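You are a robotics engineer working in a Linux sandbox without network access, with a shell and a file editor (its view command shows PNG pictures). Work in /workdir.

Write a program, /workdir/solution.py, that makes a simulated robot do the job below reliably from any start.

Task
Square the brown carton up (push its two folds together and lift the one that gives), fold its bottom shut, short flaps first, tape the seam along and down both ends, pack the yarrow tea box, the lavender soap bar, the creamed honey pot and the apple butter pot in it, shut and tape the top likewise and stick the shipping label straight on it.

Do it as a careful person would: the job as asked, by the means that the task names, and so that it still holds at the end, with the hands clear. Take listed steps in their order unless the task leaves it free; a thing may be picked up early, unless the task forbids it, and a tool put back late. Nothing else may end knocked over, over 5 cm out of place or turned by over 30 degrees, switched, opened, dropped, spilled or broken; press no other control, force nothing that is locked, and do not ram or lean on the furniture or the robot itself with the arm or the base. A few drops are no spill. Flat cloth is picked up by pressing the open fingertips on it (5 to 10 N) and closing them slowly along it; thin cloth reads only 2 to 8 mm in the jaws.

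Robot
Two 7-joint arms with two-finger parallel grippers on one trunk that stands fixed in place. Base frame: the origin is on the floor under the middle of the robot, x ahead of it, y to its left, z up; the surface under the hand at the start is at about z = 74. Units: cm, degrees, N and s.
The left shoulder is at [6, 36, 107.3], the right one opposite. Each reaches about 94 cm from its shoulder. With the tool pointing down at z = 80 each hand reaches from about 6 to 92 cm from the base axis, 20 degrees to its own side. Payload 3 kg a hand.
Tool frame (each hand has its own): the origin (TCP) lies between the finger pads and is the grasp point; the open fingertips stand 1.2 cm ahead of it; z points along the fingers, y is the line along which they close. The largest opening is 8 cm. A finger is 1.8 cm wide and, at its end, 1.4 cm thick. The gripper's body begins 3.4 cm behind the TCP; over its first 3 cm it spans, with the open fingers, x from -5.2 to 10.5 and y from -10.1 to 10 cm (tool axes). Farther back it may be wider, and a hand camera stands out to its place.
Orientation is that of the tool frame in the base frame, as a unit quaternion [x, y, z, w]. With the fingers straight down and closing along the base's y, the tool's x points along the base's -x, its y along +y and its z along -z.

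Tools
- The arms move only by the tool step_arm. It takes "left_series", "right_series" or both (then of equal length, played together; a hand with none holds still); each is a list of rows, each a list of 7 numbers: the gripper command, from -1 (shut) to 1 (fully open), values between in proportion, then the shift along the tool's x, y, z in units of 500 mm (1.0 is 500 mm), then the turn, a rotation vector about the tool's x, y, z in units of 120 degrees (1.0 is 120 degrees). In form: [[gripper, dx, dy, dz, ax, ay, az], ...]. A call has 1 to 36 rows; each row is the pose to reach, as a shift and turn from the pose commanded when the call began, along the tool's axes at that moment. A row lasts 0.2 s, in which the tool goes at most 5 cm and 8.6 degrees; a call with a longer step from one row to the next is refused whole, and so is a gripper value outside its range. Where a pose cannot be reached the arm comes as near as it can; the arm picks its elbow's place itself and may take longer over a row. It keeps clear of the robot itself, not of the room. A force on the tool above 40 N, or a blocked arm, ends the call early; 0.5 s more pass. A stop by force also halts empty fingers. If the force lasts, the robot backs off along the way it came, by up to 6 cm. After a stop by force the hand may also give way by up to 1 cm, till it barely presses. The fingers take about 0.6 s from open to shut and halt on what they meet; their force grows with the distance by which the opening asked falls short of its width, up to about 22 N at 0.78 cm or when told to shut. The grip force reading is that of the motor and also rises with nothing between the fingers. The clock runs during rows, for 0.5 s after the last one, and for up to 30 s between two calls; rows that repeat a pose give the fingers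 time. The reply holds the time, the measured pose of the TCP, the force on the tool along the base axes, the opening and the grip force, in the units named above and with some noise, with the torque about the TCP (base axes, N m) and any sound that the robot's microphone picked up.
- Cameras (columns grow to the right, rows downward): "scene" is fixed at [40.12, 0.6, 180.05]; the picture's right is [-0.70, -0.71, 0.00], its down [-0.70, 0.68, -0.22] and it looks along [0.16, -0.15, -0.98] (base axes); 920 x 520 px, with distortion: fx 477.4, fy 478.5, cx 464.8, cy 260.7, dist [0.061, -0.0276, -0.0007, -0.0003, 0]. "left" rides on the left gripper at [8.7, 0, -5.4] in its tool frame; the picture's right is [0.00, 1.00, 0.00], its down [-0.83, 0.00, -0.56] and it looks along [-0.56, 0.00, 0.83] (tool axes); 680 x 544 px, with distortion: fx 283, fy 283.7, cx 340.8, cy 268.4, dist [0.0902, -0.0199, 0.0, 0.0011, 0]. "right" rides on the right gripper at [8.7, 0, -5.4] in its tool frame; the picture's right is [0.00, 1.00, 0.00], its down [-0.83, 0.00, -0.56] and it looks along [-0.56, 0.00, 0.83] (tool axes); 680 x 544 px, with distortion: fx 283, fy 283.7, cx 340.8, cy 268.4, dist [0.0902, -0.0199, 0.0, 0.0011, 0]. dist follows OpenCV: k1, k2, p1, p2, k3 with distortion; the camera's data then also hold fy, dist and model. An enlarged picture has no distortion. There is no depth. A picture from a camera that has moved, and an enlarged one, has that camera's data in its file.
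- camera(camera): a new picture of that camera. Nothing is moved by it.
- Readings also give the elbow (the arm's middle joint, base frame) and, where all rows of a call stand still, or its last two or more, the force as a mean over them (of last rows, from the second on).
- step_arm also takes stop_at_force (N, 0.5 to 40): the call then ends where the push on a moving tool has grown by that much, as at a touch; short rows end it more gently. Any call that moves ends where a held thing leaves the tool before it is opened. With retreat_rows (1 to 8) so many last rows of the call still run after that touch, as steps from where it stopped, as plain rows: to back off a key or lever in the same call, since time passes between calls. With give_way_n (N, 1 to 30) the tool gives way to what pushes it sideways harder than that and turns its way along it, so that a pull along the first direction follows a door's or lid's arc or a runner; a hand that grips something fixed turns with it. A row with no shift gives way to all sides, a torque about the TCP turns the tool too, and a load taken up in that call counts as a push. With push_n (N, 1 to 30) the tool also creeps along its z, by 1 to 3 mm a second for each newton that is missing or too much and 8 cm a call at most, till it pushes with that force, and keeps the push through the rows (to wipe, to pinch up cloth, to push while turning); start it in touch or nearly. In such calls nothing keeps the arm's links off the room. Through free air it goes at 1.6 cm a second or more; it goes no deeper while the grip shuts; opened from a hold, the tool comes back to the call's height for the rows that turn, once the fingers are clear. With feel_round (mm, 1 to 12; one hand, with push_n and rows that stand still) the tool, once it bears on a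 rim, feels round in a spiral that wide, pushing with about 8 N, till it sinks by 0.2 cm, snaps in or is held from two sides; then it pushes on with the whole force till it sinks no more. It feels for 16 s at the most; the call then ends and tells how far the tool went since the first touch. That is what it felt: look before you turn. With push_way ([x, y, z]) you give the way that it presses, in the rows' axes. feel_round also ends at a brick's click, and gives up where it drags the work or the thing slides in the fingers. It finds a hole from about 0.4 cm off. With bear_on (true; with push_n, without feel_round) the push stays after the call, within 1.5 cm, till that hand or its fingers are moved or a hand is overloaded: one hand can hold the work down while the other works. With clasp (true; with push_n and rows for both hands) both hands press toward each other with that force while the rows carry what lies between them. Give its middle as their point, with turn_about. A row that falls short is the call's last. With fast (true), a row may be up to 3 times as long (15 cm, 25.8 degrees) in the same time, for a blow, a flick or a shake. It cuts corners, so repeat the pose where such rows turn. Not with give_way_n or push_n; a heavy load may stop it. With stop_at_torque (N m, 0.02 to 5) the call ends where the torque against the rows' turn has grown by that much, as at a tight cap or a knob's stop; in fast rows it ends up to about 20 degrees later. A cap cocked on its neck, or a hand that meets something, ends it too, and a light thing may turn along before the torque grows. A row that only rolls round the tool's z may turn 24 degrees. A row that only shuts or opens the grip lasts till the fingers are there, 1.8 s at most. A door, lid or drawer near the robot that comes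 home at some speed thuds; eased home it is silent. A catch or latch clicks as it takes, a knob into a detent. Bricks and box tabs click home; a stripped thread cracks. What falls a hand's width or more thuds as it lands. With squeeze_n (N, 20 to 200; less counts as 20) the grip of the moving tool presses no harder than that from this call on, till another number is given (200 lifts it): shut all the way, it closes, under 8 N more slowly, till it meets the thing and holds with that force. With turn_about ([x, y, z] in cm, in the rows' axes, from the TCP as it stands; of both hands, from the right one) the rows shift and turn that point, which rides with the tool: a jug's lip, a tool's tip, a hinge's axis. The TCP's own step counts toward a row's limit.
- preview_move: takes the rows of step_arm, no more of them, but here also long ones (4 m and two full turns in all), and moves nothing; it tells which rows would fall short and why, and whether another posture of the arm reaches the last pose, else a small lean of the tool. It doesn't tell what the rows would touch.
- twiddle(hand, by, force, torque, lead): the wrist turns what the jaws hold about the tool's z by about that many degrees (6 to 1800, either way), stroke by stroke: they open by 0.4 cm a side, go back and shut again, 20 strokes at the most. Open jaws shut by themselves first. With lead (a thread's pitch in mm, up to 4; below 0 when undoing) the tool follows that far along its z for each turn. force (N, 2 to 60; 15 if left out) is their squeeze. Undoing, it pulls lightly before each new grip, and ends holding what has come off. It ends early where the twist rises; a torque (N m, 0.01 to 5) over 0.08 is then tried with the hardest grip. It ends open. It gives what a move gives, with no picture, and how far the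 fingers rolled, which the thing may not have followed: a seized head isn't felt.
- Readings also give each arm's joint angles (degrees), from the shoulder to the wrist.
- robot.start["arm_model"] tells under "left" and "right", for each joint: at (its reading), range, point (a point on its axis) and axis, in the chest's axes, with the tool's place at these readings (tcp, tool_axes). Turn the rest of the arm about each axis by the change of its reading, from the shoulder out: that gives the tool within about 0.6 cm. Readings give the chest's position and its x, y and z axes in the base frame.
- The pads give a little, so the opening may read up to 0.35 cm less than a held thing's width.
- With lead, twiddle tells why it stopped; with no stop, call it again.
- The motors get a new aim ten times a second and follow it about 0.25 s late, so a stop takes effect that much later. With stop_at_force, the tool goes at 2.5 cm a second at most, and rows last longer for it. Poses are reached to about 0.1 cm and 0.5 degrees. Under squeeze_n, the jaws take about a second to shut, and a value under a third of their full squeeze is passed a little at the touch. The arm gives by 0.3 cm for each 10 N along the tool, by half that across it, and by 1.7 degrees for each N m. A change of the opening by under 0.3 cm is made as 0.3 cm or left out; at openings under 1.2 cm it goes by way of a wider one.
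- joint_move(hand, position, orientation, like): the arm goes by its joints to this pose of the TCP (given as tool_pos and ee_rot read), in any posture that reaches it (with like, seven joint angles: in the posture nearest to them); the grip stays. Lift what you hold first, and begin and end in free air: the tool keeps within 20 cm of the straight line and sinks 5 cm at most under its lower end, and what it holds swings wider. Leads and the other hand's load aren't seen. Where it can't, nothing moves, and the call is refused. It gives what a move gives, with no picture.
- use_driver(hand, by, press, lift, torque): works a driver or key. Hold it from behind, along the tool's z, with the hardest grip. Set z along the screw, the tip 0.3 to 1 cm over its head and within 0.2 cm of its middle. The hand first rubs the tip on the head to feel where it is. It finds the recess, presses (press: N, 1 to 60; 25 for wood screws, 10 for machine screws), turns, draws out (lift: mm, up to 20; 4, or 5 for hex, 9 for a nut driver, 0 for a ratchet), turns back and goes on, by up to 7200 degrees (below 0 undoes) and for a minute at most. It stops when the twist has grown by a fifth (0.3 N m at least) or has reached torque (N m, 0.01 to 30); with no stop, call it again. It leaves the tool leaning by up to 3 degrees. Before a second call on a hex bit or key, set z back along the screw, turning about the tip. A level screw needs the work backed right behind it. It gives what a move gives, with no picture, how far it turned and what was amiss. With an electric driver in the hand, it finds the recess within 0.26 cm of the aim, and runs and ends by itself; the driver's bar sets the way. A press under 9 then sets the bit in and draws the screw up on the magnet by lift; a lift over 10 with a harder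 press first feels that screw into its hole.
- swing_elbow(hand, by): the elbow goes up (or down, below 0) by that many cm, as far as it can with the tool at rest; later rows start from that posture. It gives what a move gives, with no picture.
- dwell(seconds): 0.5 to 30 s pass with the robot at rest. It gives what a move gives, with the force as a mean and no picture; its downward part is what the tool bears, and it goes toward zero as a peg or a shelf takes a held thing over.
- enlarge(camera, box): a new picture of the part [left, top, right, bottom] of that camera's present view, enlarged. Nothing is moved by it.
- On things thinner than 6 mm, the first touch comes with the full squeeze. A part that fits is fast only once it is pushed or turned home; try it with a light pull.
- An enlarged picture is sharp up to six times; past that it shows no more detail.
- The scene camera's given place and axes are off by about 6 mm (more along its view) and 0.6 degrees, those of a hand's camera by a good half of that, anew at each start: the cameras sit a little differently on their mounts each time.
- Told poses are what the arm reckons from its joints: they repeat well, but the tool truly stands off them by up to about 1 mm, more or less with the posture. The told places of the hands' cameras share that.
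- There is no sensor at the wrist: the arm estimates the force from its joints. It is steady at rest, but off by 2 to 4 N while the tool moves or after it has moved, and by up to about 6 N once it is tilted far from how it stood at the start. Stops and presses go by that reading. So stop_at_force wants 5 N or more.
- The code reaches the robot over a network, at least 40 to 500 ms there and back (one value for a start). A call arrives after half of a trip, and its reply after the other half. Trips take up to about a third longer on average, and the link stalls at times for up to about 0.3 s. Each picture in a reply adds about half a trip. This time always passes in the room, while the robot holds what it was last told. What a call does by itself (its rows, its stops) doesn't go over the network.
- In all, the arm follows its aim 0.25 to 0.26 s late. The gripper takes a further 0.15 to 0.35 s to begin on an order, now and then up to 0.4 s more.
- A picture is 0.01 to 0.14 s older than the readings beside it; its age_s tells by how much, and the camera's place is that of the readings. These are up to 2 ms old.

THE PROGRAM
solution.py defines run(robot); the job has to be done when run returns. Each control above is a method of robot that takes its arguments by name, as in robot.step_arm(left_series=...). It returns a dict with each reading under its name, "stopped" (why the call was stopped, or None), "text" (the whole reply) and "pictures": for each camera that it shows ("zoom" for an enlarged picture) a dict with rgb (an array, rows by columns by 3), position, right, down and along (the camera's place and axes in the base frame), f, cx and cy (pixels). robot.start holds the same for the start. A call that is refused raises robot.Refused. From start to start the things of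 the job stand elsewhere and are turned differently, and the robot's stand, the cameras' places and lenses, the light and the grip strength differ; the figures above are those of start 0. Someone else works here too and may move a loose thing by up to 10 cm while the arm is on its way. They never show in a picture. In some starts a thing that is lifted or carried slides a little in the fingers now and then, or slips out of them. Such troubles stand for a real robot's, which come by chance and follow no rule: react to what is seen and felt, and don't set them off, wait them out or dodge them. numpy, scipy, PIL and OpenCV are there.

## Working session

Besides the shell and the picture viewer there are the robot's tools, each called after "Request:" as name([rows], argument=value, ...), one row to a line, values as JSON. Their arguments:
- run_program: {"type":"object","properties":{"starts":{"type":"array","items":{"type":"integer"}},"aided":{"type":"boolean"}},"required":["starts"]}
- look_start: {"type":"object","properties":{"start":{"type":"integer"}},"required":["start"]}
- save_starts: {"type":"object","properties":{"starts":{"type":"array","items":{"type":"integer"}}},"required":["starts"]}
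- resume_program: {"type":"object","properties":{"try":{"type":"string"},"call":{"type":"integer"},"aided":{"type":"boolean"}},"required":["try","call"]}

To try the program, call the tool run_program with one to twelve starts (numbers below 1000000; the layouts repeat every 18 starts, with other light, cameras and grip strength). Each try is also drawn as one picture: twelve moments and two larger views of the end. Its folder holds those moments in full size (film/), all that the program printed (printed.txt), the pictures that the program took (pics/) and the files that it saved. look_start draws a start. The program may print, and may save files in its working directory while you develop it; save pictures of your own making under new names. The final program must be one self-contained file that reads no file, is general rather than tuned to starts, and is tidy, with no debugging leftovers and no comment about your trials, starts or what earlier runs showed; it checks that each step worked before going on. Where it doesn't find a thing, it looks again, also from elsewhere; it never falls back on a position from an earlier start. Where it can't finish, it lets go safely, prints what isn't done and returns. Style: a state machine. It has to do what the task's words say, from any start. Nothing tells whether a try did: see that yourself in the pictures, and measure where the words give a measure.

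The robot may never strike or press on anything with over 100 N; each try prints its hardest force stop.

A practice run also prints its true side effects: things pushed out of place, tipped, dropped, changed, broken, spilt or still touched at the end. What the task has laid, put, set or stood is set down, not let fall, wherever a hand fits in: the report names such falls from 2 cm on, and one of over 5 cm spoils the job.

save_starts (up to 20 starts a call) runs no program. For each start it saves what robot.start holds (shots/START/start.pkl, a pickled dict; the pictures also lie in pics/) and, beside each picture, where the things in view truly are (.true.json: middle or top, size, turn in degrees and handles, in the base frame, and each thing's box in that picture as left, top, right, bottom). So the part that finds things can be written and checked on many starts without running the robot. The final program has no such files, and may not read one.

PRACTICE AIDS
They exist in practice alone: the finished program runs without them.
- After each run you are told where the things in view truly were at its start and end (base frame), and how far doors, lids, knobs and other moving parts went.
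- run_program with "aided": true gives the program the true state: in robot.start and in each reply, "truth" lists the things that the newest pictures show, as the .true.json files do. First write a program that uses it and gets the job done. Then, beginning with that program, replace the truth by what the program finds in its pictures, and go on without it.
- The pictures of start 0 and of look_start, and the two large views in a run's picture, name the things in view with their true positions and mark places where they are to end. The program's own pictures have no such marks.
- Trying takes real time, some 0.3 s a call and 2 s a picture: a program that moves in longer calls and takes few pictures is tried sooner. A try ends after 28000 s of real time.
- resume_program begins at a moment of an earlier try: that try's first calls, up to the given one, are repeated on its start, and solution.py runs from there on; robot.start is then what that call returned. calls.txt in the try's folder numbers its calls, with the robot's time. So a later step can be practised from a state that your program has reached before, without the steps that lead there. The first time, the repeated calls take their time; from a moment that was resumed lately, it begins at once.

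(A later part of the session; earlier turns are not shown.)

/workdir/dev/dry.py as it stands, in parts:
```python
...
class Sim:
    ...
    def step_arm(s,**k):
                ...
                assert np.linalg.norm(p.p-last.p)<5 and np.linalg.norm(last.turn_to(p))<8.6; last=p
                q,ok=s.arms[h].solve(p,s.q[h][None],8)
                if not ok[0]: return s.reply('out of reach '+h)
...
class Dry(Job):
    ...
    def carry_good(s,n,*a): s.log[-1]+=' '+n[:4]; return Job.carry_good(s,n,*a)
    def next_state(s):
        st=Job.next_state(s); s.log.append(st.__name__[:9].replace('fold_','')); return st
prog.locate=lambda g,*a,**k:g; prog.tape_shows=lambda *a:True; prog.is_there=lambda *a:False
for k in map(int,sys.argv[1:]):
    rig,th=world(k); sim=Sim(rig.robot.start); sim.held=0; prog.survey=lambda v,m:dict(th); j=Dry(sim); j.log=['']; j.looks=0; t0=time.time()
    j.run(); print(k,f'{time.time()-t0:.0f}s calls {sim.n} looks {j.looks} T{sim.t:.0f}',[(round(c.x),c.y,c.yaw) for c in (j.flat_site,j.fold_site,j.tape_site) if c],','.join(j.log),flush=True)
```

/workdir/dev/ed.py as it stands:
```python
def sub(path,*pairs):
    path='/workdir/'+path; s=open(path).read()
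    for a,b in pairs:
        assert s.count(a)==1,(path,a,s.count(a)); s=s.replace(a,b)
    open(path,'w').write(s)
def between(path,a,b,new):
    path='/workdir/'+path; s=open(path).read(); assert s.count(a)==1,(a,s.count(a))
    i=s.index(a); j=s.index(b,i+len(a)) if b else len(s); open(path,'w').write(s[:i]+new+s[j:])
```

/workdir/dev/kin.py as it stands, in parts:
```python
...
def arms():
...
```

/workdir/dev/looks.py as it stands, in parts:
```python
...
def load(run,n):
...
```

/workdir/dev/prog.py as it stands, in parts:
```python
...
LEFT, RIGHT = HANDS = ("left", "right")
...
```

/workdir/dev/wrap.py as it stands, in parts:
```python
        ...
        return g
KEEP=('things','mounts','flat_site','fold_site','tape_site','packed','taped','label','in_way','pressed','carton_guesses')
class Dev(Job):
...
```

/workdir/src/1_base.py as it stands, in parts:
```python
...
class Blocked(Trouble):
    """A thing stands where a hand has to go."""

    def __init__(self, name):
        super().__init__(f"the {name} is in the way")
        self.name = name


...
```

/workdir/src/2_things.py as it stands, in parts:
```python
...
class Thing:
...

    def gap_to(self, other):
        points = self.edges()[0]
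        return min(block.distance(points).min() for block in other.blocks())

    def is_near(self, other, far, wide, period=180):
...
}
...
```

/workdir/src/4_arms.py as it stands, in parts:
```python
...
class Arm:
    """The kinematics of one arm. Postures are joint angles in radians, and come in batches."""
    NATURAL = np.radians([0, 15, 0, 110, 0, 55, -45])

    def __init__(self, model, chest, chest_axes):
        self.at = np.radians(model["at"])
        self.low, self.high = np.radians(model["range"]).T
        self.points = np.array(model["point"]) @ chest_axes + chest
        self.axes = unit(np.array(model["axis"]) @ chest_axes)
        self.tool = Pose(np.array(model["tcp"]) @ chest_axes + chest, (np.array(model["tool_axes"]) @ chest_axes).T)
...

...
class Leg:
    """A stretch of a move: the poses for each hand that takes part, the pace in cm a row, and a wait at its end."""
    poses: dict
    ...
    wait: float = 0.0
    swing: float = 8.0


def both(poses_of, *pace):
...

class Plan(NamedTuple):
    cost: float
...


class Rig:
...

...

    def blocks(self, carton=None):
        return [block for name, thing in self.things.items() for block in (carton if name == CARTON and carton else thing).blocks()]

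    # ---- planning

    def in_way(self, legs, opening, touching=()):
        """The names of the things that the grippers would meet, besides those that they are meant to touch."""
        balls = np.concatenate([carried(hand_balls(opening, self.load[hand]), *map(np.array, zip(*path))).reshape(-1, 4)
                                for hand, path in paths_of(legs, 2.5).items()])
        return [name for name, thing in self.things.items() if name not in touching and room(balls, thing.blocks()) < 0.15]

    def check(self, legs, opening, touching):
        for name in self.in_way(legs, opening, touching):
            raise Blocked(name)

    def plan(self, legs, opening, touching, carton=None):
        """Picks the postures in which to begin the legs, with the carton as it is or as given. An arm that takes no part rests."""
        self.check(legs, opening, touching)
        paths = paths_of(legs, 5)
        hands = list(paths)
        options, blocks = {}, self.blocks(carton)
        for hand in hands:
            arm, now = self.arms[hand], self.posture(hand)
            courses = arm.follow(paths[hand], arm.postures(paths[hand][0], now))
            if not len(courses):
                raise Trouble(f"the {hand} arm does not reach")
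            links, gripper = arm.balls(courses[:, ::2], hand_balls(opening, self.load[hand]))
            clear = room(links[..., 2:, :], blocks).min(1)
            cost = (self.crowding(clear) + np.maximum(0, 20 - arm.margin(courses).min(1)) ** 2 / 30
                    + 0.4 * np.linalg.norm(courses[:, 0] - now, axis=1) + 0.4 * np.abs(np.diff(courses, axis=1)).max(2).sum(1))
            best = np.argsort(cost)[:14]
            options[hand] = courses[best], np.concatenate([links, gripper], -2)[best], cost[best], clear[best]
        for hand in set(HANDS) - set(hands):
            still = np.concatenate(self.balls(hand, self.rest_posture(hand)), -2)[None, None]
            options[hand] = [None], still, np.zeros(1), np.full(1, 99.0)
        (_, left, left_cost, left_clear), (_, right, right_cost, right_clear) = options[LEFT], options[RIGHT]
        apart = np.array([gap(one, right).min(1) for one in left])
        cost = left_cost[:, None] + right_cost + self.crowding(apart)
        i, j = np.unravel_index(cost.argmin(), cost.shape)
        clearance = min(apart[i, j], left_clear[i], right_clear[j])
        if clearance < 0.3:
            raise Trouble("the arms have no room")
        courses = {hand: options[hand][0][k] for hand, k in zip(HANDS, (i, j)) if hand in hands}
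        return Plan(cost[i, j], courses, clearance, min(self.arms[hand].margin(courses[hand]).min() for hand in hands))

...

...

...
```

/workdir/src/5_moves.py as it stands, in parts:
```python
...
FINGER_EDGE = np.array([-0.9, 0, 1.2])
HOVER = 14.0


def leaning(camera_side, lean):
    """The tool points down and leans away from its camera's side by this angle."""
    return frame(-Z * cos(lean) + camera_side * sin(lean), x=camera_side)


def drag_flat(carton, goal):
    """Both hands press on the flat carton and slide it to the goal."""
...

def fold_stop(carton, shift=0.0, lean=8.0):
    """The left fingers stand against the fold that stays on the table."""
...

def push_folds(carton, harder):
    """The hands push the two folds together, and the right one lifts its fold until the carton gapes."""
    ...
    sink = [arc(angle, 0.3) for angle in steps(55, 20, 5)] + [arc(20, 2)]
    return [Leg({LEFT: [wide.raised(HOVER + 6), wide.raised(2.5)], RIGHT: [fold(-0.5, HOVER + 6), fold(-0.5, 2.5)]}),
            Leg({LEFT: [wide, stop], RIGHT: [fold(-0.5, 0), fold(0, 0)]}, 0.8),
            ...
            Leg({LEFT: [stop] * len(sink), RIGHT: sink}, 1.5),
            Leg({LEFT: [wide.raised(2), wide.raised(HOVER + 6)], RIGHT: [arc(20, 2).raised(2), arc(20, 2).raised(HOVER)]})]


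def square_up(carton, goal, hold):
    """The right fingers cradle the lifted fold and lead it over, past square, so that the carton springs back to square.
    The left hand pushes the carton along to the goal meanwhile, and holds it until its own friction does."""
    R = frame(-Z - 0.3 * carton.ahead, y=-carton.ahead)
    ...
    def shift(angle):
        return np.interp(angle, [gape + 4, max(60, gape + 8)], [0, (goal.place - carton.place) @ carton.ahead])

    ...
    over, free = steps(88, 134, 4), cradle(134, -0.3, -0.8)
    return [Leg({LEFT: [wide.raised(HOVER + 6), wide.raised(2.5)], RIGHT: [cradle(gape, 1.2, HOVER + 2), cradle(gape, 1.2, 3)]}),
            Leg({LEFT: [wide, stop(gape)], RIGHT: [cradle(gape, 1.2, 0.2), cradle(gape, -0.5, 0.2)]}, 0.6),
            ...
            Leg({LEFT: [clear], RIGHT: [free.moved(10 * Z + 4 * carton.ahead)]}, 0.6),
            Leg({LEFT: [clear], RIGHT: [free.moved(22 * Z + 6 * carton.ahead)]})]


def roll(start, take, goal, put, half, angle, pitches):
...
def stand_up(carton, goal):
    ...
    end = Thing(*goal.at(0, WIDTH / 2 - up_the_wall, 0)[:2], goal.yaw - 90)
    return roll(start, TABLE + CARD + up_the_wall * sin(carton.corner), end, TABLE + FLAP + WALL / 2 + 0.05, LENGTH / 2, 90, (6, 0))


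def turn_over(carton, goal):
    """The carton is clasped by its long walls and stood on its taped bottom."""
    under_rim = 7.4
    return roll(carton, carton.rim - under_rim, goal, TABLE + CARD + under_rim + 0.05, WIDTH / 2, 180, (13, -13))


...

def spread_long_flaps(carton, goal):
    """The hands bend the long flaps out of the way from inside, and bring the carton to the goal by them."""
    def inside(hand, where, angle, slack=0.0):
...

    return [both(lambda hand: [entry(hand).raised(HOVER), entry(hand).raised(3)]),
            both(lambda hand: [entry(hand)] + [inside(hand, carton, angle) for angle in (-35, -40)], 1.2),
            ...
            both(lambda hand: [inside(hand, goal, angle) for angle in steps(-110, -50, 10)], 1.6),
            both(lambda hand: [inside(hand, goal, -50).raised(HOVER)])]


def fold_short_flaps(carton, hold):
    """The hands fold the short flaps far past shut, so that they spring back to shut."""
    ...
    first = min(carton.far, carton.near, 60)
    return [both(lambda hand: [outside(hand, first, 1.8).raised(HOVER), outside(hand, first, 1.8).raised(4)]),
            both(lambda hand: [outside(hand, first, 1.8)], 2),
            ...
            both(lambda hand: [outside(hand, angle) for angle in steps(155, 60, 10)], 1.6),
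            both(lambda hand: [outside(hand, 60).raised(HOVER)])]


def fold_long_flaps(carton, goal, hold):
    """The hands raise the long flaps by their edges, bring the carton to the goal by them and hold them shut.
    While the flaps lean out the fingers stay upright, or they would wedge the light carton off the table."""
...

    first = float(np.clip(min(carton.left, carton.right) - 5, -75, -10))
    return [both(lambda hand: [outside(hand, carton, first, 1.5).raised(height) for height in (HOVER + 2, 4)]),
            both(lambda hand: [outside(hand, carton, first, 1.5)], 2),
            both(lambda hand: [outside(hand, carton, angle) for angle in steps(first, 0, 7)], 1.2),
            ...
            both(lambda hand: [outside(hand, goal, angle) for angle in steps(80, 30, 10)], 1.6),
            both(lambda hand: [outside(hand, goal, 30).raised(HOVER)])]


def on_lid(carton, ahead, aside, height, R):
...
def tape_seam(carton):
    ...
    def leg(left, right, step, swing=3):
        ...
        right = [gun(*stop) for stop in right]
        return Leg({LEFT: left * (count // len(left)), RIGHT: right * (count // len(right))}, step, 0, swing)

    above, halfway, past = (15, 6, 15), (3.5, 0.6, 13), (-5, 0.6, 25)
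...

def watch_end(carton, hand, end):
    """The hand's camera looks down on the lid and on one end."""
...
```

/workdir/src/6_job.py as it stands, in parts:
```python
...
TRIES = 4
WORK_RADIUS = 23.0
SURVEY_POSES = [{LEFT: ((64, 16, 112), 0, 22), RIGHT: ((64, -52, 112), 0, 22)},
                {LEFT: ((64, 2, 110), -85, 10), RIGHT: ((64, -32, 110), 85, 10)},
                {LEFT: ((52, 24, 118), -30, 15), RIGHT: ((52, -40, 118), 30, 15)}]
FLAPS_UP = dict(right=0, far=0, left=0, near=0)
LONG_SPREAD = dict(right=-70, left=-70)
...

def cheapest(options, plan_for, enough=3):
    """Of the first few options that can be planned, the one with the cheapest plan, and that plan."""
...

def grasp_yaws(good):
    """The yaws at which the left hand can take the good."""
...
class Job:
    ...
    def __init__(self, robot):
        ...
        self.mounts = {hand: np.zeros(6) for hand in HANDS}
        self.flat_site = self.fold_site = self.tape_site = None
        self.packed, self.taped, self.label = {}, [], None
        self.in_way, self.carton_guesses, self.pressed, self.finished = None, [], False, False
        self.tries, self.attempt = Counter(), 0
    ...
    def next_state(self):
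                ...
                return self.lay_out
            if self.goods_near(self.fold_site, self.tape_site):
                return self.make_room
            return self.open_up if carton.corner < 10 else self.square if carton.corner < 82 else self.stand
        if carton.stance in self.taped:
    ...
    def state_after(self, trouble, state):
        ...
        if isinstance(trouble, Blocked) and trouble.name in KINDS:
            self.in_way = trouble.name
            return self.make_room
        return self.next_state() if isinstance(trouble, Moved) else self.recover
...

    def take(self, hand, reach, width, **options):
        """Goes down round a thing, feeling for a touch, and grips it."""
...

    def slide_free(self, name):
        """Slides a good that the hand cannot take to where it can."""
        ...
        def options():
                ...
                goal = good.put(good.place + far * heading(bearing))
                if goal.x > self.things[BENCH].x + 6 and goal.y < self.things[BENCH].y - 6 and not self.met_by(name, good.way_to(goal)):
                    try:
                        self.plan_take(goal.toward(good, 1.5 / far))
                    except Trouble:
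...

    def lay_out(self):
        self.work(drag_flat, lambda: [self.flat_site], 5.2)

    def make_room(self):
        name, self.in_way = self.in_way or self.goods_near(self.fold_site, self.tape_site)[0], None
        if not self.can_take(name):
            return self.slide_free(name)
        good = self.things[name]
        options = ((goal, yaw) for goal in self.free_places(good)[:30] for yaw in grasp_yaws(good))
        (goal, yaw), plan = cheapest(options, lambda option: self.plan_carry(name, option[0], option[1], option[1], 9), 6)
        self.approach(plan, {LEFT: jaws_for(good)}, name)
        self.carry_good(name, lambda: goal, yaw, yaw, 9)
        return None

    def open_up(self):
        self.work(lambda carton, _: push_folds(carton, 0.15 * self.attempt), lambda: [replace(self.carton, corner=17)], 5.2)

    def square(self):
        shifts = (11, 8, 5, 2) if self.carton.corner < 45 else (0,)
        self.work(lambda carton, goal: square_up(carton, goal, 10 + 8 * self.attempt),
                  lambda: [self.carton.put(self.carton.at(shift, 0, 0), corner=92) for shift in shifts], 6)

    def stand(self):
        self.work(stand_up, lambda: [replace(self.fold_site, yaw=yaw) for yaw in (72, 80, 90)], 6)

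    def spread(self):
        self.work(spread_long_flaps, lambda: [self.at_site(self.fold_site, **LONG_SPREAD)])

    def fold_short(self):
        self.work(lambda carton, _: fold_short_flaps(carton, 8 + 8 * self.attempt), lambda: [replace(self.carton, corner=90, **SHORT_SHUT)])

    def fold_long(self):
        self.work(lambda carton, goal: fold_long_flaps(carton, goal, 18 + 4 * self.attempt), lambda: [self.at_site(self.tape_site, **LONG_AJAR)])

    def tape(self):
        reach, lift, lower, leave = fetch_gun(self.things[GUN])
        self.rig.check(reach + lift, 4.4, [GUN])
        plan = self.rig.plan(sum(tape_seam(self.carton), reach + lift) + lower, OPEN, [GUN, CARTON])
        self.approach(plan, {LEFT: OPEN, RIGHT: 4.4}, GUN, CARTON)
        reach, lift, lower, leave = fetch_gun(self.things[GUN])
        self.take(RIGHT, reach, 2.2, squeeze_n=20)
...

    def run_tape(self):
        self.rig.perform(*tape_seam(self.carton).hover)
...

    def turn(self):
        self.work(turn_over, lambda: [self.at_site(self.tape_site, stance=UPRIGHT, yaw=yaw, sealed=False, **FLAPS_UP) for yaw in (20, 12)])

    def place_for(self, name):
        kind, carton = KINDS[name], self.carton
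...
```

View /workdir/dev/m0.jpg

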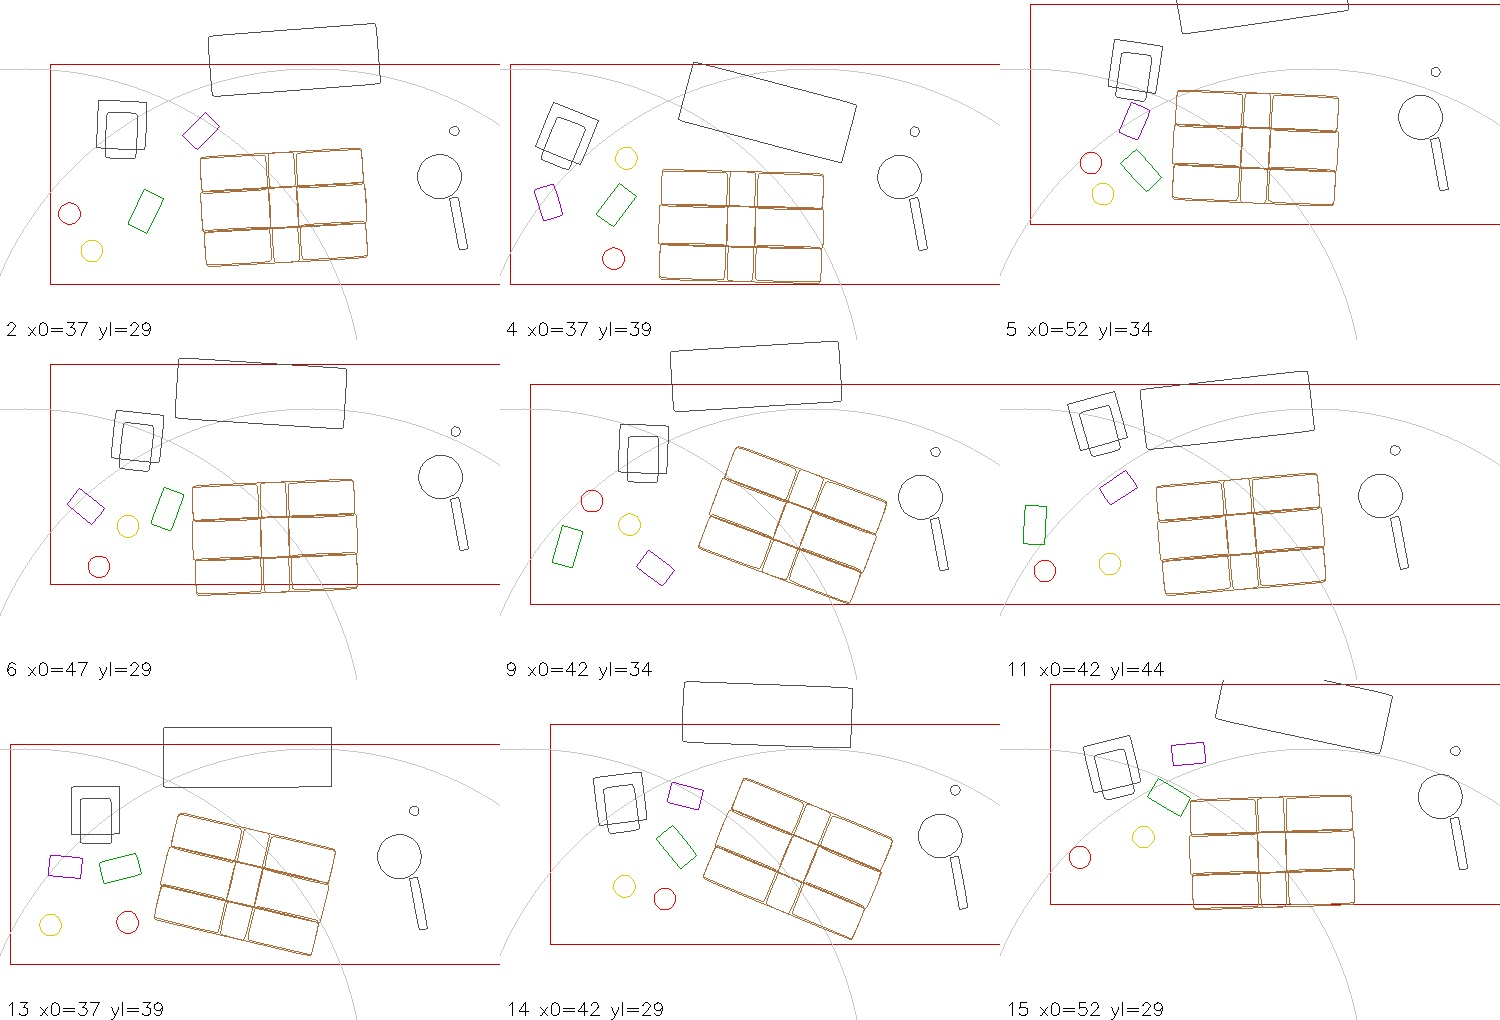

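```bash
cd /workdir/dev; python3 - <<'E'
from ed import *
sub('src/4_arms.py',
('''        self.low, self.high = np.radians(model["range"]).T
''','''        self.low, self.high = np.radians(model["range"]).T
        self.low[3] = max(self.low[3], self.STRETCHED)
'''),
('''    NATURAL = np.radians([0, 15, 0, 110, 0, 55, -45])
''','''    NATURAL = np.radians([0, 15, 0, 110, 0, 55, -45])
    STRETCHED = np.radians(40)
'''),
('''class Plan(NamedTuple):''','''def swept(legs, opening):
    """The balls that cover the grippers all along the legs."""
    return np.vstack([carried(hand_balls(opening), *map(np.array, zip(*path))).reshape(-1, 4) for path in paths_of(legs, 2.5).values()])


class Plan(NamedTuple):'''))
between('src/4_arms.py','    def blocks(self, carton=None):','        paths = paths_of(legs, 5)','''    def things_with(self, carton):
        return {**self.things, CARTON: carton} if carton else self.things

    def blocks(self, carton=None):
        return [block for thing in self.things_with(carton).values() for block in thing.blocks()]

    # ---- planning

    def check(self, legs, opening, touching, carton=None):
        """Makes sure that the grippers meet nothing besides the things that they are meant to touch."""
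        balls = swept(legs, opening)
        for name, thing in sorted(self.things_with(carton).items(), key=lambda entry: entry[0] in KINDS):
            if name not in touching and room(balls, thing.blocks()) < 0.15:
                raise Blocked(name, balls)

    def plan(self, legs, opening, touching, carton=None):
        """Picks the postures in which to begin the legs, with the carton as it is or as given. An arm that takes no part rests."""
        self.check(legs, opening, touching, carton)
''')
sub('src/1_base.py',('''    """A thing stands where a hand has to go."""

    def __init__(self, name):
        super().__init__(f"the {name} is in the way")
        self.name = name
''','''    """A thing stands in the room, given as balls, that a move needs."""

    def __init__(self, name, balls):
        super().__init__(f"the {name} is in the way")
        self.name, self.balls = name, balls
'''))
sub('src/2_things.py',('''    def gap_to(self, other):
        points = self.edges()[0]
        return min(block.distance(points).min() for block in other.blocks())
''','''    def balls(self, radius=0.0):
        """Balls along its edges."""
        points = self.edges()[0]
        return np.c_[points, np.full(len(points), radius)]
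'''))
between('src/5_moves.py','def drag_flat(','def fold_stop(','''def drag_flat(carton, goal, lean):
    """Both hands press on the flat carton and slide it to the goal."""
    def pads(hand, where, height):
        return Pose.placing(TIP, where.at(7.5 - 15 * SIDE[hand], 0, TABLE + 2 * CARD + height), leaning(-SIDE[hand] * where.ahead, lean))

    return [both(lambda hand: [pads(hand, carton, HOVER + 2), pads(hand, carton, 2)]),
            both(lambda hand: [pads(hand, carton, -0.35)], 0.5),
            both(lambda hand: [pads(hand, where, -0.35) for where in carton.way_to(goal)], 1.5),
            both(lambda hand: [pads(hand, goal, 1.5)], 0.7),
            both(lambda hand: [pads(hand, goal, HOVER + 2)])]


''')
between('src/6_job.py','    # ---- planning','    def take(self','''    # ---- planning

    def check_way(self, name, way):
        """Makes sure that the thing comes up against no other on its way."""
        balls, now = np.vstack([where.balls() for where in way]), self.things[name].balls()
        for other, thing in sorted(self.things.items(), key=lambda entry: entry[0] in KINDS):
            if other not in (name, BENCH) and room(balls, thing.blocks()) < min(0.8, room(now, thing.blocks()) - 0.2):
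                raise Blocked(other, balls)

    def plan_move(self, move, touching=()):
        self.check_way(CARTON, move.way)
        return self.rig.plan(move.legs, move.opening, [CARTON, *touching], move.way[0])

    def cost_of(self, moves):
        """What it costs the arms to make the moves and to clear the goods away for them."""
        balls, goods = room_for(moves), {name: self.things.pop(name) for name in KINDS}
        try:
            return (sum(self.plan_move(move, [GUN] * (move.opening == GUN_JAWS)).cost for move in moves)
                    + 8 * sum(room(balls, good.blocks()) < 1 for good in goods.values()))
        except Trouble:
            return np.inf
        finally:
            self.things.update(goods)

    def choose_sites(self):
        """Picks where on the bench the carton is opened, where its short flaps are folded and where it is taped."""
        def ranked(sites, moves_at, extra):
            costs = [self.cost_of(moves_at(site)) + extra * np.linalg.norm(site.place - start) for site in sites]
            return [sites[i] for i in np.argsort(costs) if costs[i] < np.inf]

        xs, gun = max(self.things[BENCH].x + 12, 48) + np.array([0, 4, 8]), self.things[GUN]
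        start = self.carton.place
        flats = ranked([Carton(x + 1, y, -90) for x, y in product(xs, range(-34, -9, 3))], opening_moves, 0.1)
        folds = ranked([Carton(x, y, yaw, INVERTED, 90) for x, y, yaw in product(xs, range(-29, -12, 4), (60, 52))], folding_moves, 0)
        for flat, fold in zip(flats[:1] * 5, folds):
            start = fold.place
            sites = [fold.put(fold.at(0, 0, 0) + (x, y, 0), yaw=20) for x, y in product((-4, 0, 4), (-8, -4, 0, 4)) if fold.x + x >= xs[0]]
            for tape in ranked(sites, lambda site: taping_moves(fold, site, gun), 0.2):
                self.flat_site, self.fold_site, self.tape_site = flat, fold, tape
                self.keep_out = room_for(opening_moves(flat) + folding_moves(fold) + taping_moves(fold, tape, gun))
                return
        raise Trouble("the bench has no room for the carton")

    def at_site(self, site, **changes):
        return self.carton.put(site.place, **{"yaw": site.yaw, **changes})

    def plan_take(self, good, touching=(), carton=None):
        """A plan to take the good if it stood there."""
        return cheapest(grasp_yaws(good), lambda yaw: self.rig.plan(
            carry(good, good, yaw, yaw, 9)[0], jaws_for(good), [good.name, *touching], carton), 1)[1]

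    def is_handy(self, good, margin=0.5):
        """Whether a good that stands there is out of the way, and can be taken when it is to be packed."""
        try:
            return (room(self.keep_out, good.blocks()) > margin
                    and bool(self.plan_take(good, KINDS, replace(self.fold_site, stance=UPRIGHT, **LONG_SPREAD))))
        except Trouble:
            return False

    # ---- moves that several states share

    def work(self, moves):
        """Makes the first two-handed move on the carton that can be made, and looks at what came of it."""
        index, plan = cheapest(range(len(moves())), lambda index: self.plan_move(moves()[index]), 1)
        self.approach(plan, dict.fromkeys(HANDS, moves()[index].opening), CARTON)
        move = moves()[index]
        start, goal = self.carton_guesses = [self.carton, move.way[-1]]
        self.rig.perform(*move.legs)
        self.rig.trail, self.things[CARTON] = [], goal
        self.look(CARTON, angles=[name for name in goal.ANGLES if abs(getattr(goal, name) - getattr(start, name)) > 3])
        self.carton_guesses = []

''')
E
grep -n "def free_places" -A62 ../src/6_job.py | head -5; sed -n '/def fold_stop/,/def roll/p' ../src/5_moves.py | head -3
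```

```text
272:    def free_places(self, good):
273-        """Places on the bench that are clear of the work and of the other things, the handiest first."""
274-        bench, places = self.things[BENCH], []
275-        for x, y in product(np.arange(bench.x + 7, 74, 2.5), np.arange(-10, bench.y - 6, 2.5)):
276-            place = good.put((x, y))
def fold_stop(carton, shift=0.0, lean=8.0):
    """The left fingers stand against the fold that stays on the table."""
    height = np.interp(lean, [8, 29], [0.45, 1.1])
```

```bash
cd /workdir/dev; python3 - <<'E'
from ed import *
import re
sub('src/4_arms.py',
('''the pace in cm a row, and a wait at its end."""''','''the pace in cm a row, a wait at its end,
    the pace in degrees a row, and balls that cover what the right hand holds."""'''),
('''    swing: float = 8.0
''','''    swing: float = 8.0
    load: tuple = ()
'''))
between('src/4_arms.py','def swept(','class Plan(','''def swept(legs, opening):
    """The balls that cover the grippers and their loads all along the legs."""
    last, balls = {hand: poses[0] for leg in legs[::-1] for hand, poses in leg.poses.items()}, []
    for leg in legs:
        for hand, poses in rows_of(last, leg, 2.5, 6).items():
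            last[hand] = poses[-1]
            balls += [carried(hand_balls(opening, leg.load * (hand == RIGHT)), *map(np.array, zip(*poses))).reshape(-1, 4)]
    return np.vstack(balls)


''')
sub('src/5_moves.py',
('''def leaning(camera_side, lean):''','''class Move(NamedTuple):
    """What both hands do, with this opening, to bring the carton from a start to a goal."""
    start: Carton
    goal: Carton
    opening: float
    legs: list
    touching: tuple = (CARTON,)

    def carton_balls(self):
        way = self.start.way_to(self.goal, 4, 12) if self.start.stance == self.goal.stance else []
        return np.vstack([where.balls() for where in way + [self.goal]])


def leaning(camera_side, lean):'''),
('''    return [both(lambda hand: [pads(hand, carton, HOVER + 2), pads(hand, carton, 2)]),
            both(lambda hand: [pads(hand, carton, -0.35)], 0.5),
            both(lambda hand: [pads(hand, where, -0.35) for where in carton.way_to(goal)], 1.5),
            both(lambda hand: [pads(hand, goal, 1.5)], 0.7),
            both(lambda hand: [pads(hand, goal, HOVER + 2)])]
''','''    legs = [both(lambda hand: [pads(hand, carton, HOVER + 2), pads(hand, carton, 2)]),
            both(lambda hand: [pads(hand, carton, -0.35)], 0.5),
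            both(lambda hand: [pads(hand, where, -0.35) for where in carton.way_to(goal)], 1.5),
            both(lambda hand: [pads(hand, goal, 1.5)], 0.7),
            both(lambda hand: [pads(hand, goal, HOVER + 2)])]
    return Move(carton, goal, 5.2, legs)
'''),
('def push_folds(carton, harder):','def push_folds(carton, harder=0.0):'),
('    return [Leg({LEFT: [wide.raised(HOVER + 6), wide.raised(2.5)], RIGHT: [fold(','    legs = [Leg({LEFT: [wide.raised(HOVER + 6), wide.raised(2.5)], RIGHT: [fold('),
('''arc(20, 2).raised(HOVER)]})]
''','''arc(20, 2).raised(HOVER)]})]
    return Move(carton, replace(carton, corner=15), 5.2, legs)
'''),
('def square_up(carton, goal, hold):','def square_up(carton, along, hold=10):'),
('The left hand pushes the carton along to the goal meanwhile,','The left hand pushes the carton so far along meanwhile,'),
('[0, (goal.place - carton.place) @ carton.ahead]','[0, along]'),
('    return [Leg({LEFT: [wide.raised(HOVER + 6), wide.raised(2.5)], RIGHT: [cradle(','    legs = [Leg({LEFT: [wide.raised(HOVER + 6), wide.raised(2.5)], RIGHT: [cradle('),
('''free.moved(22 * Z + 6 * carton.ahead)]})]
''','''free.moved(22 * Z + 6 * carton.ahead)]})]
    return Move(carton, carton.put(carton.at(along, 0, 0), corner=92), 6, legs)
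'''),
('''    return roll(start, TABLE + CARD + up_the_wall * sin(carton.corner), end, TABLE + FLAP + WALL / 2 + 0.05, LENGTH / 2, 90, (6, 0))
''','''    take, put = TABLE + CARD + up_the_wall * sin(carton.corner), TABLE + FLAP + WALL / 2 + 0.05
    return Move(carton, goal, 6, roll(start, take, end, put, LENGTH / 2, 90, (6, 0)))
'''),
('''def turn_over(carton, goal):''','''def turn_over(carton, site):'''),
('''    under_rim = 7.4
    return roll(carton, carton.rim - under_rim, goal, TABLE + CARD + under_rim + 0.05, WIDTH / 2, 180, (13, -13))
''','''    under_rim, goal = 7.4, replace(site, stance=UPRIGHT)
    return Move(carton, goal, OPEN, roll(carton, carton.rim - under_rim, goal, TABLE + CARD + under_rim + 0.05, WIDTH / 2, 180, (13, -13)))
'''),
('def spread_long_flaps(carton, goal):','def spread_long_flaps(carton, site):'),
('bring the carton to the goal by them."""','bring the carton to the site by them."""'),
('    return [both(lambda hand: [entry(hand).raised(HOVER)','    goal = carton.put(site.place, yaw=site.yaw, **LONG_SPREAD)\n    legs = [both(lambda hand: [entry(hand).raised(HOVER)'),
('''inside(hand, goal, -50).raised(HOVER)])]
''','''inside(hand, goal, -50).raised(HOVER)])]
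    return Move(carton, goal, OPEN, legs)
'''),
('def fold_short_flaps(carton, hold):','def fold_short_flaps(carton, hold=8):'),
('    return [both(lambda hand: [outside(hand, first, 1.8).raised(HOVER)','    legs = [both(lambda hand: [outside(hand, first, 1.8).raised(HOVER)'),
('''outside(hand, 60).raised(HOVER)])]
''','''outside(hand, 60).raised(HOVER)])]
    return Move(carton, replace(carton, **SHORT_SHUT), OPEN, legs)
'''),
('def fold_long_flaps(carton, goal, hold):','def fold_long_flaps(carton, site, hold=18):'),
('bring the carton to the goal by them and','bring the carton to the site by them and'),
('''-75, -10))
    return [both(''','''-75, -10))
    goal = carton.put(site.place, yaw=site.yaw, **LONG_AJAR)
    legs = [both('''),
('''outside(hand, goal, 30).raised(HOVER)])]
''','''outside(hand, goal, 30).raised(HOVER)])]
    return Move(carton, goal, OPEN, legs)
'''),
('''step, 0, swing)
''','''step, 0, swing, (GUN_BALLS,))
'''),
('''def watch_end(''','''def whole_taping(carton, gun):
    reach, lift, lower, _ = fetch_gun(gun)
    return Move(carton, replace(carton, sealed=True, **ALL_SHUT), OPEN, sum(tape_seam(carton), reach + lift) + lower, (CARTON, GUN))


def watch_end('''),
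('''HOVER = 14.0
''','''HOVER = 14.0

# Where the flaps spring back to after each move.
LONG_SPREAD = dict(right=-70, left=-70)
SHORT_SHUT = dict(far=89, near=89)
LONG_AJAR = dict(right=45, left=45)
ALL_SHUT = dict(right=90, far=90, left=90, near=90)
'''))
between('src/6_job.py','FLAPS_UP = ','def cheapest(','\n\n')
sub('src/6_job.py',('WORK_RADIUS = 23.0\n',''),
('''def grasp_yaws(good):''','''def opening_moves(flat):
    gaping = push_folds(flat)
    return [gaping, square_up(gaping.goal, 6)]


def folding_moves(fold):
    spread = spread_long_flaps(replace(fold, yaw=72), fold)
    upright = replace(spread.goal, stance=UPRIGHT)
    return [spread, fold_short_flaps(spread.goal), spread_long_flaps(replace(fold, stance=UPRIGHT, yaw=20), fold), fold_short_flaps(upright)]


def taping_moves(fold, tape, gun):
    shut = [fold_long_flaps(replace(fold, stance=stance, **LONG_SPREAD, **SHORT_SHUT), tape) for stance in (INVERTED, UPRIGHT)]
    taped = [whole_taping(move.goal, gun) for move in shut]
    turned = turn_over(taped[0].goal, tape)
    return [*shut, *taped, turned, spread_long_flaps(turned.goal, fold)]


def room_for(moves):
    """The balls near the table that cover the hands and the carton in these moves."""
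    balls = np.vstack([part for move in moves for part in (swept(move.legs, move.opening), move.carton_balls())])
    return balls[balls[:, 2] - balls[:, 3] < TABLE + 7]


def grasp_yaws(good):'''),
('''    def check_way(self, name, way):
        """Makes sure that the thing comes up against no other on its way."""
        balls, now = np.vstack([where.balls() for where in way]), self.things[name].balls()
''','''    def check_way(self, name, balls):
        """Makes sure that the thing comes up against no other where these balls are."""
        now = self.things[name].balls()
'''),
('''    def plan_move(self, move, touching=()):
        self.check_way(CARTON, move.way)
        return self.rig.plan(move.legs, move.opening, [CARTON, *touching], move.way[0])
''','''    def plan_move(self, move):
        self.check_way(CARTON, move.carton_balls())
        return self.rig.plan(move.legs, move.opening, move.touching, move.start)
'''),
('''sum(self.plan_move(move, [GUN] * (move.opening == GUN_JAWS)).cost for move in moves)
                    + 8 * sum(room(balls, good.blocks()) < 1 for good in goods.values()))''','''sum(self.plan_move(move).cost for move in moves)
                    + 8 * sum(room(balls, good.blocks()) < 0.5 for good in goods.values()))'''),
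('[self.carton, move.way[-1]]','[move.start, move.goal]'),
('''    def at_site(self, site, **changes):
        return self.carton.put(site.place, **{"yaw": site.yaw, **changes})

''',''),
('fold.put(fold.at(0, 0, 0) + (x, y, 0), yaw=20)','fold.put(fold.place + (x, y, 0), yaw=20)'),
('self.flat_site = self.fold_site = self.tape_site = None','self.flat_site = self.fold_site = self.tape_site = self.keep_out = None'),
('''            if self.goods_near(self.fold_site, self.tape_site):
                return self.make_room
''','''            self.in_way = next((name for name in KINDS if not self.is_handy(self.things[name])), None)
            if self.in_way:
                return self.make_room
'''),
('''            self.in_way = trouble.name
''','''            self.in_way, self.needed = trouble.name, trouble.balls
'''),
('''self.in_way, self.carton_guesses, self.pressed, self.finished = None, [], False, False''',
'''self.in_way, self.needed = None, np.empty((0, 4))
        self.carton_guesses, self.pressed, self.finished = [], False, False'''),
('''not self.met_by(name, good.way_to(goal)):
                    try:
''','''True:
                    try:
                        self.check_way(name, np.vstack([where.balls() for where in good.way_to(goal)]))
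'''),(' and True:',':'))
between('src/6_job.py','    def free_places(','    def slide_free(','''    def free_places(self, good):
        """Places on the bench where the good is clear of the work and of the other things, the best first."""
        bench, places, needed = self.things[BENCH], [], np.vstack([self.keep_out, self.needed])
        others = [thing.blocks() for name, thing in self.things.items() if name not in (good.name, BENCH)]
        for x, y in product(np.arange(bench.x + 5, 80, 2), np.arange(-10, bench.y - 5, 2)):
            place = good.put((x, y))
            near, out = room(place.balls(), sum(others, [])), room(needed, place.blocks())
            if near > 1.2 and out > 1.2 and not place.is_near(good, 3, 90):
                places.append((0.08 * np.linalg.norm(place.place - good.place) - min(near, 5) - 0.5 * min(out, 4), place))
        return (place for _, place in sorted(places, key=lambda entry: entry[0]) if self.is_handy(place))

''')
sub('src/6_job.py',('''        others = [thing.blocks() for name, thing in self.things.items() if name not in (good.name, BENCH)]
''','''        others = [block for name, thing in self.things.items() if name not in (good.name, BENCH) for block in thing.blocks()]
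'''),('room(place.balls(), sum(others, []))','room(place.balls(), others)'))
between('src/6_job.py','    def lay_out(self):','    def run_tape(','''    def lay_out(self):
        self.work(lambda: [drag_flat(self.carton, self.flat_site, lean) for lean in (5, -3, -10)])

    def make_room(self):
        name, good = self.in_way, self.things[self.in_way]
        if not self.can_take(name):
            return self.slide_free(name)
        options = ((goal, yaw) for goal in self.free_places(good) for yaw in grasp_yaws(good))
        (goal, yaw), plan = cheapest(options, lambda option: self.plan_carry(name, option[0], option[1], option[1], 9), 6)
        self.approach(plan, {LEFT: jaws_for(good)}, name)
        self.carry_good(name, lambda: goal, yaw, yaw, 9)
        return None

    def open_up(self):
        self.work(lambda: [push_folds(self.carton, 0.15 * self.attempt)])

    def square(self):
        ways = (11, 8, 5, 2) if self.carton.corner < 45 else (0,)
        self.work(lambda: [square_up(self.carton, along, 10 + 6 * self.attempt) for along in ways])

    def stand(self):
        self.work(lambda: [stand_up(self.carton, replace(self.fold_site, yaw=yaw)) for yaw in (72, 80, 90)])

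    def spread(self):
        self.work(lambda: [spread_long_flaps(self.carton, self.fold_site)])

    def fold_short(self):
        self.work(lambda: [fold_short_flaps(self.carton, 8 + 7 * self.attempt)])

    def fold_long(self):
        self.work(lambda: [fold_long_flaps(self.carton, self.tape_site, 18 + 4 * self.attempt)])

    def tape(self):
        self.approach(self.plan_move(whole_taping(self.carton, self.things[GUN])), {LEFT: OPEN, RIGHT: 4.4}, GUN, CARTON)
        reach, lift, lower, leave = fetch_gun(self.things[GUN])
        self.take(RIGHT, reach, 2.2, squeeze_n=20)
        gun = self.things.pop(GUN)
        try:
            self.rig.perform(*lift)
            self.rig.grip({RIGHT: SHUT}, squeeze_n=200)
            self.rig.load[RIGHT] = (GUN_BALLS,)
            self.run_tape()
            self.set_down(RIGHT, lower, 4.4, leave)
        finally:
            self.things[GUN] = gun
        return self.inspect

''')
between('src/6_job.py','    def turn(self):','    def place_for(','''    def turn(self):
        self.work(lambda: [turn_over(self.carton, replace(self.tape_site, yaw=yaw)) for yaw in (20, 12)])

''')
sub('dev/wrap.py',("'carton_guesses')","'carton_guesses','keep_out','needed')"))
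sub('dev/dry.py',("    def next_state(s):","    def state_after(s,t,st):\n        s.log[-1]+=f' !{t}'.replace('the ',''); n=Job.state_after(s,t,st); s.log.append(n.__name__); return n\n    def next_state(s):"),
("prog.locate=","prog.print=lambda *a:None\nprog.locate="),("','.join(s.log)" if 0 else "','.join(j.log)","'OK' if not j.not_done() else 'FAIL',brief(j.log)"),
("for k in map(int","import re\ndef brief(L):\n    L=[l for l in L if not re.fullmatch(r'(lay_out|open_up|square|stand|spread|shor|long|tape|turn|stick|pack)? ?(c[2-9]m(1[2-9]|[2-9].)|c1.m..)?( ....)?|press|finish',l)]\n    return ','.join(L)[:420]\nfor k in map(int"),
("q,ok=s.arms[h].solve(p,s.q[h][None],8)","s.arms[h].low[3]=.5; q,ok=s.arms[h].solve(p,s.q[h][None],8)"))
E
cd ..; dev/par.sh dev/dry.py "0 1 2 3 4 5 6 7 8" "9 10 11 12 13 14 15 16 17"
```

```text
0 67s calls 243 looks 48 T796 [(54, -22, -90), (57, -21, 60), (61, np.float64(-21.0), 20)] OK make_room c17m50 appl,stand !yarrow tea box is in way,make_room c15m47 yarr
1 60s calls 229 looks 45 T766 [(58, -16, -90), (57, -21, 60), (57, np.float64(-21.0), 20)] OK lay_out !yarrow tea box is in way,make_room c10m24 yarr,pack c1m27 yarr
2 74s calls 81 looks 2 T218 [(58, -22, -90), (57, -21, 60), (61, np.float64(-21.0), 20)] FAIL make_room SLIDE lave !label feeder is in way,recover,make_room SLIDE lave !label feeder is in way,recover,make_room SLIDE lave !label feeder is in way,recover,make_room SLIDE lave !label feeder is in way,recover,make_room SLIDE lave !label feeder is in way,recover,make_room SLIDE lave !label feeder is in way,recover,make_room SLIDE lave !label feeder is in way,recover,make_room SLIDE lave !label feeder is in way,reco
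3 58s calls 230 looks 45 T769 [(58, -19, -90), (57, -21, 60), (57, np.float64(-25.0), 20)] OK make_room c13m45 yarr
4 48s calls 224 looks 40 T760 [(50, -10, -90), (53, -17, 60), (57, np.float64(-17.0), 20)] OK tape c3m11,tape c3m10,stick c12m7
5 42s calls 24 looks 0 T65 [] FAIL  !bench has no room for carton,survey !bench has no room for carton,survey !bench has no room for carton,survey !bench has no room for carton,survey
6 39s calls 67 looks 15 T185 [(60, -25, -90), (59, -17, 60), (59, np.float64(-21.0), 20)] FAIL make_room c16m35 yarr,stand !creamed honey pot is in way,make_room c17m57 crea,stand !yarrow tea box is in way,make_room c15m25 yarr,stand !arms have no room,recover,stand !arms have no room,recover
7 48s calls 232 looks 45 T772 [(63, -16, -90), (54, -21, 60), (58, np.float64(-21.0), 20)] OK make_room c17m55 yarr
8 56s calls 233 looks 43 T775 [(58, -25, -90), (49, -29, 60), (53, np.float64(-25.0), 20)] OK make_room c17m32 yarr
9 38s calls 28 looks 0 T76 [(63, -22, -90), (54, -21, 60), (58, np.float64(-25.0), 20)] FAIL lay_out !left arm does not reach,recover,lay_out !left arm does not reach,recover,lay_out !left arm does not reach,recover,lay_out !left arm does not reach,recover
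10 56s calls 221 looks 42 T753 [(54, -10, -90), (57, -21, 60), (61, np.float64(-21.0), 20)] OK 
11 45s calls 224 looks 42 T758 [(59, -10, -90), (54, -21, 60), (58, np.float64(-21.0), 20)] OK make_room SLIDE lave c14m50
12 65s calls 245 looks 48 T805 [(54, -22, -90), (57, -21, 60), (61, np.float64(-21.0), 20)] OK make_room SLIDE yarr c15m54,make_room c16m26 yarr,make_room c17m53 appl,pack c4m11 lave
13 62s calls 238 looks 49 T789 [(58, -16, -90), (57, -21, 60), (61, np.float64(-21.0), 20)] OK make_room SLIDE yarr c15m52,make_room c14m53 yarr,make_room SLIDE lave c15m46
14 40s calls 28 looks 0 T76 [(59, -25, -90), (54, -21, 60), (58, np.float64(-25.0), 20)] FAIL lay_out !left arm does not reach,recover,lay_out !left arm does not reach,recover,lay_out !left arm does not reach,recover,lay_out !left arm does not reach,recover
15 45s calls 24 looks 0 T65 [] FAIL  !bench has no room for carton,survey !bench has no room for carton,survey !bench has no room for carton,survey !bench has no room for carton,survey
16 44s calls 218 looks 42 T744 [(59, -16, -90), (54, -21, 60), (58, np.float64(-21.0), 20)] OK 
17 61s calls 233 looks 45 T780 [(49, -22, -90), (56, -21, 60), (56, np.float64(-25.0), 20)] OK make_room c16m55 yarr
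```

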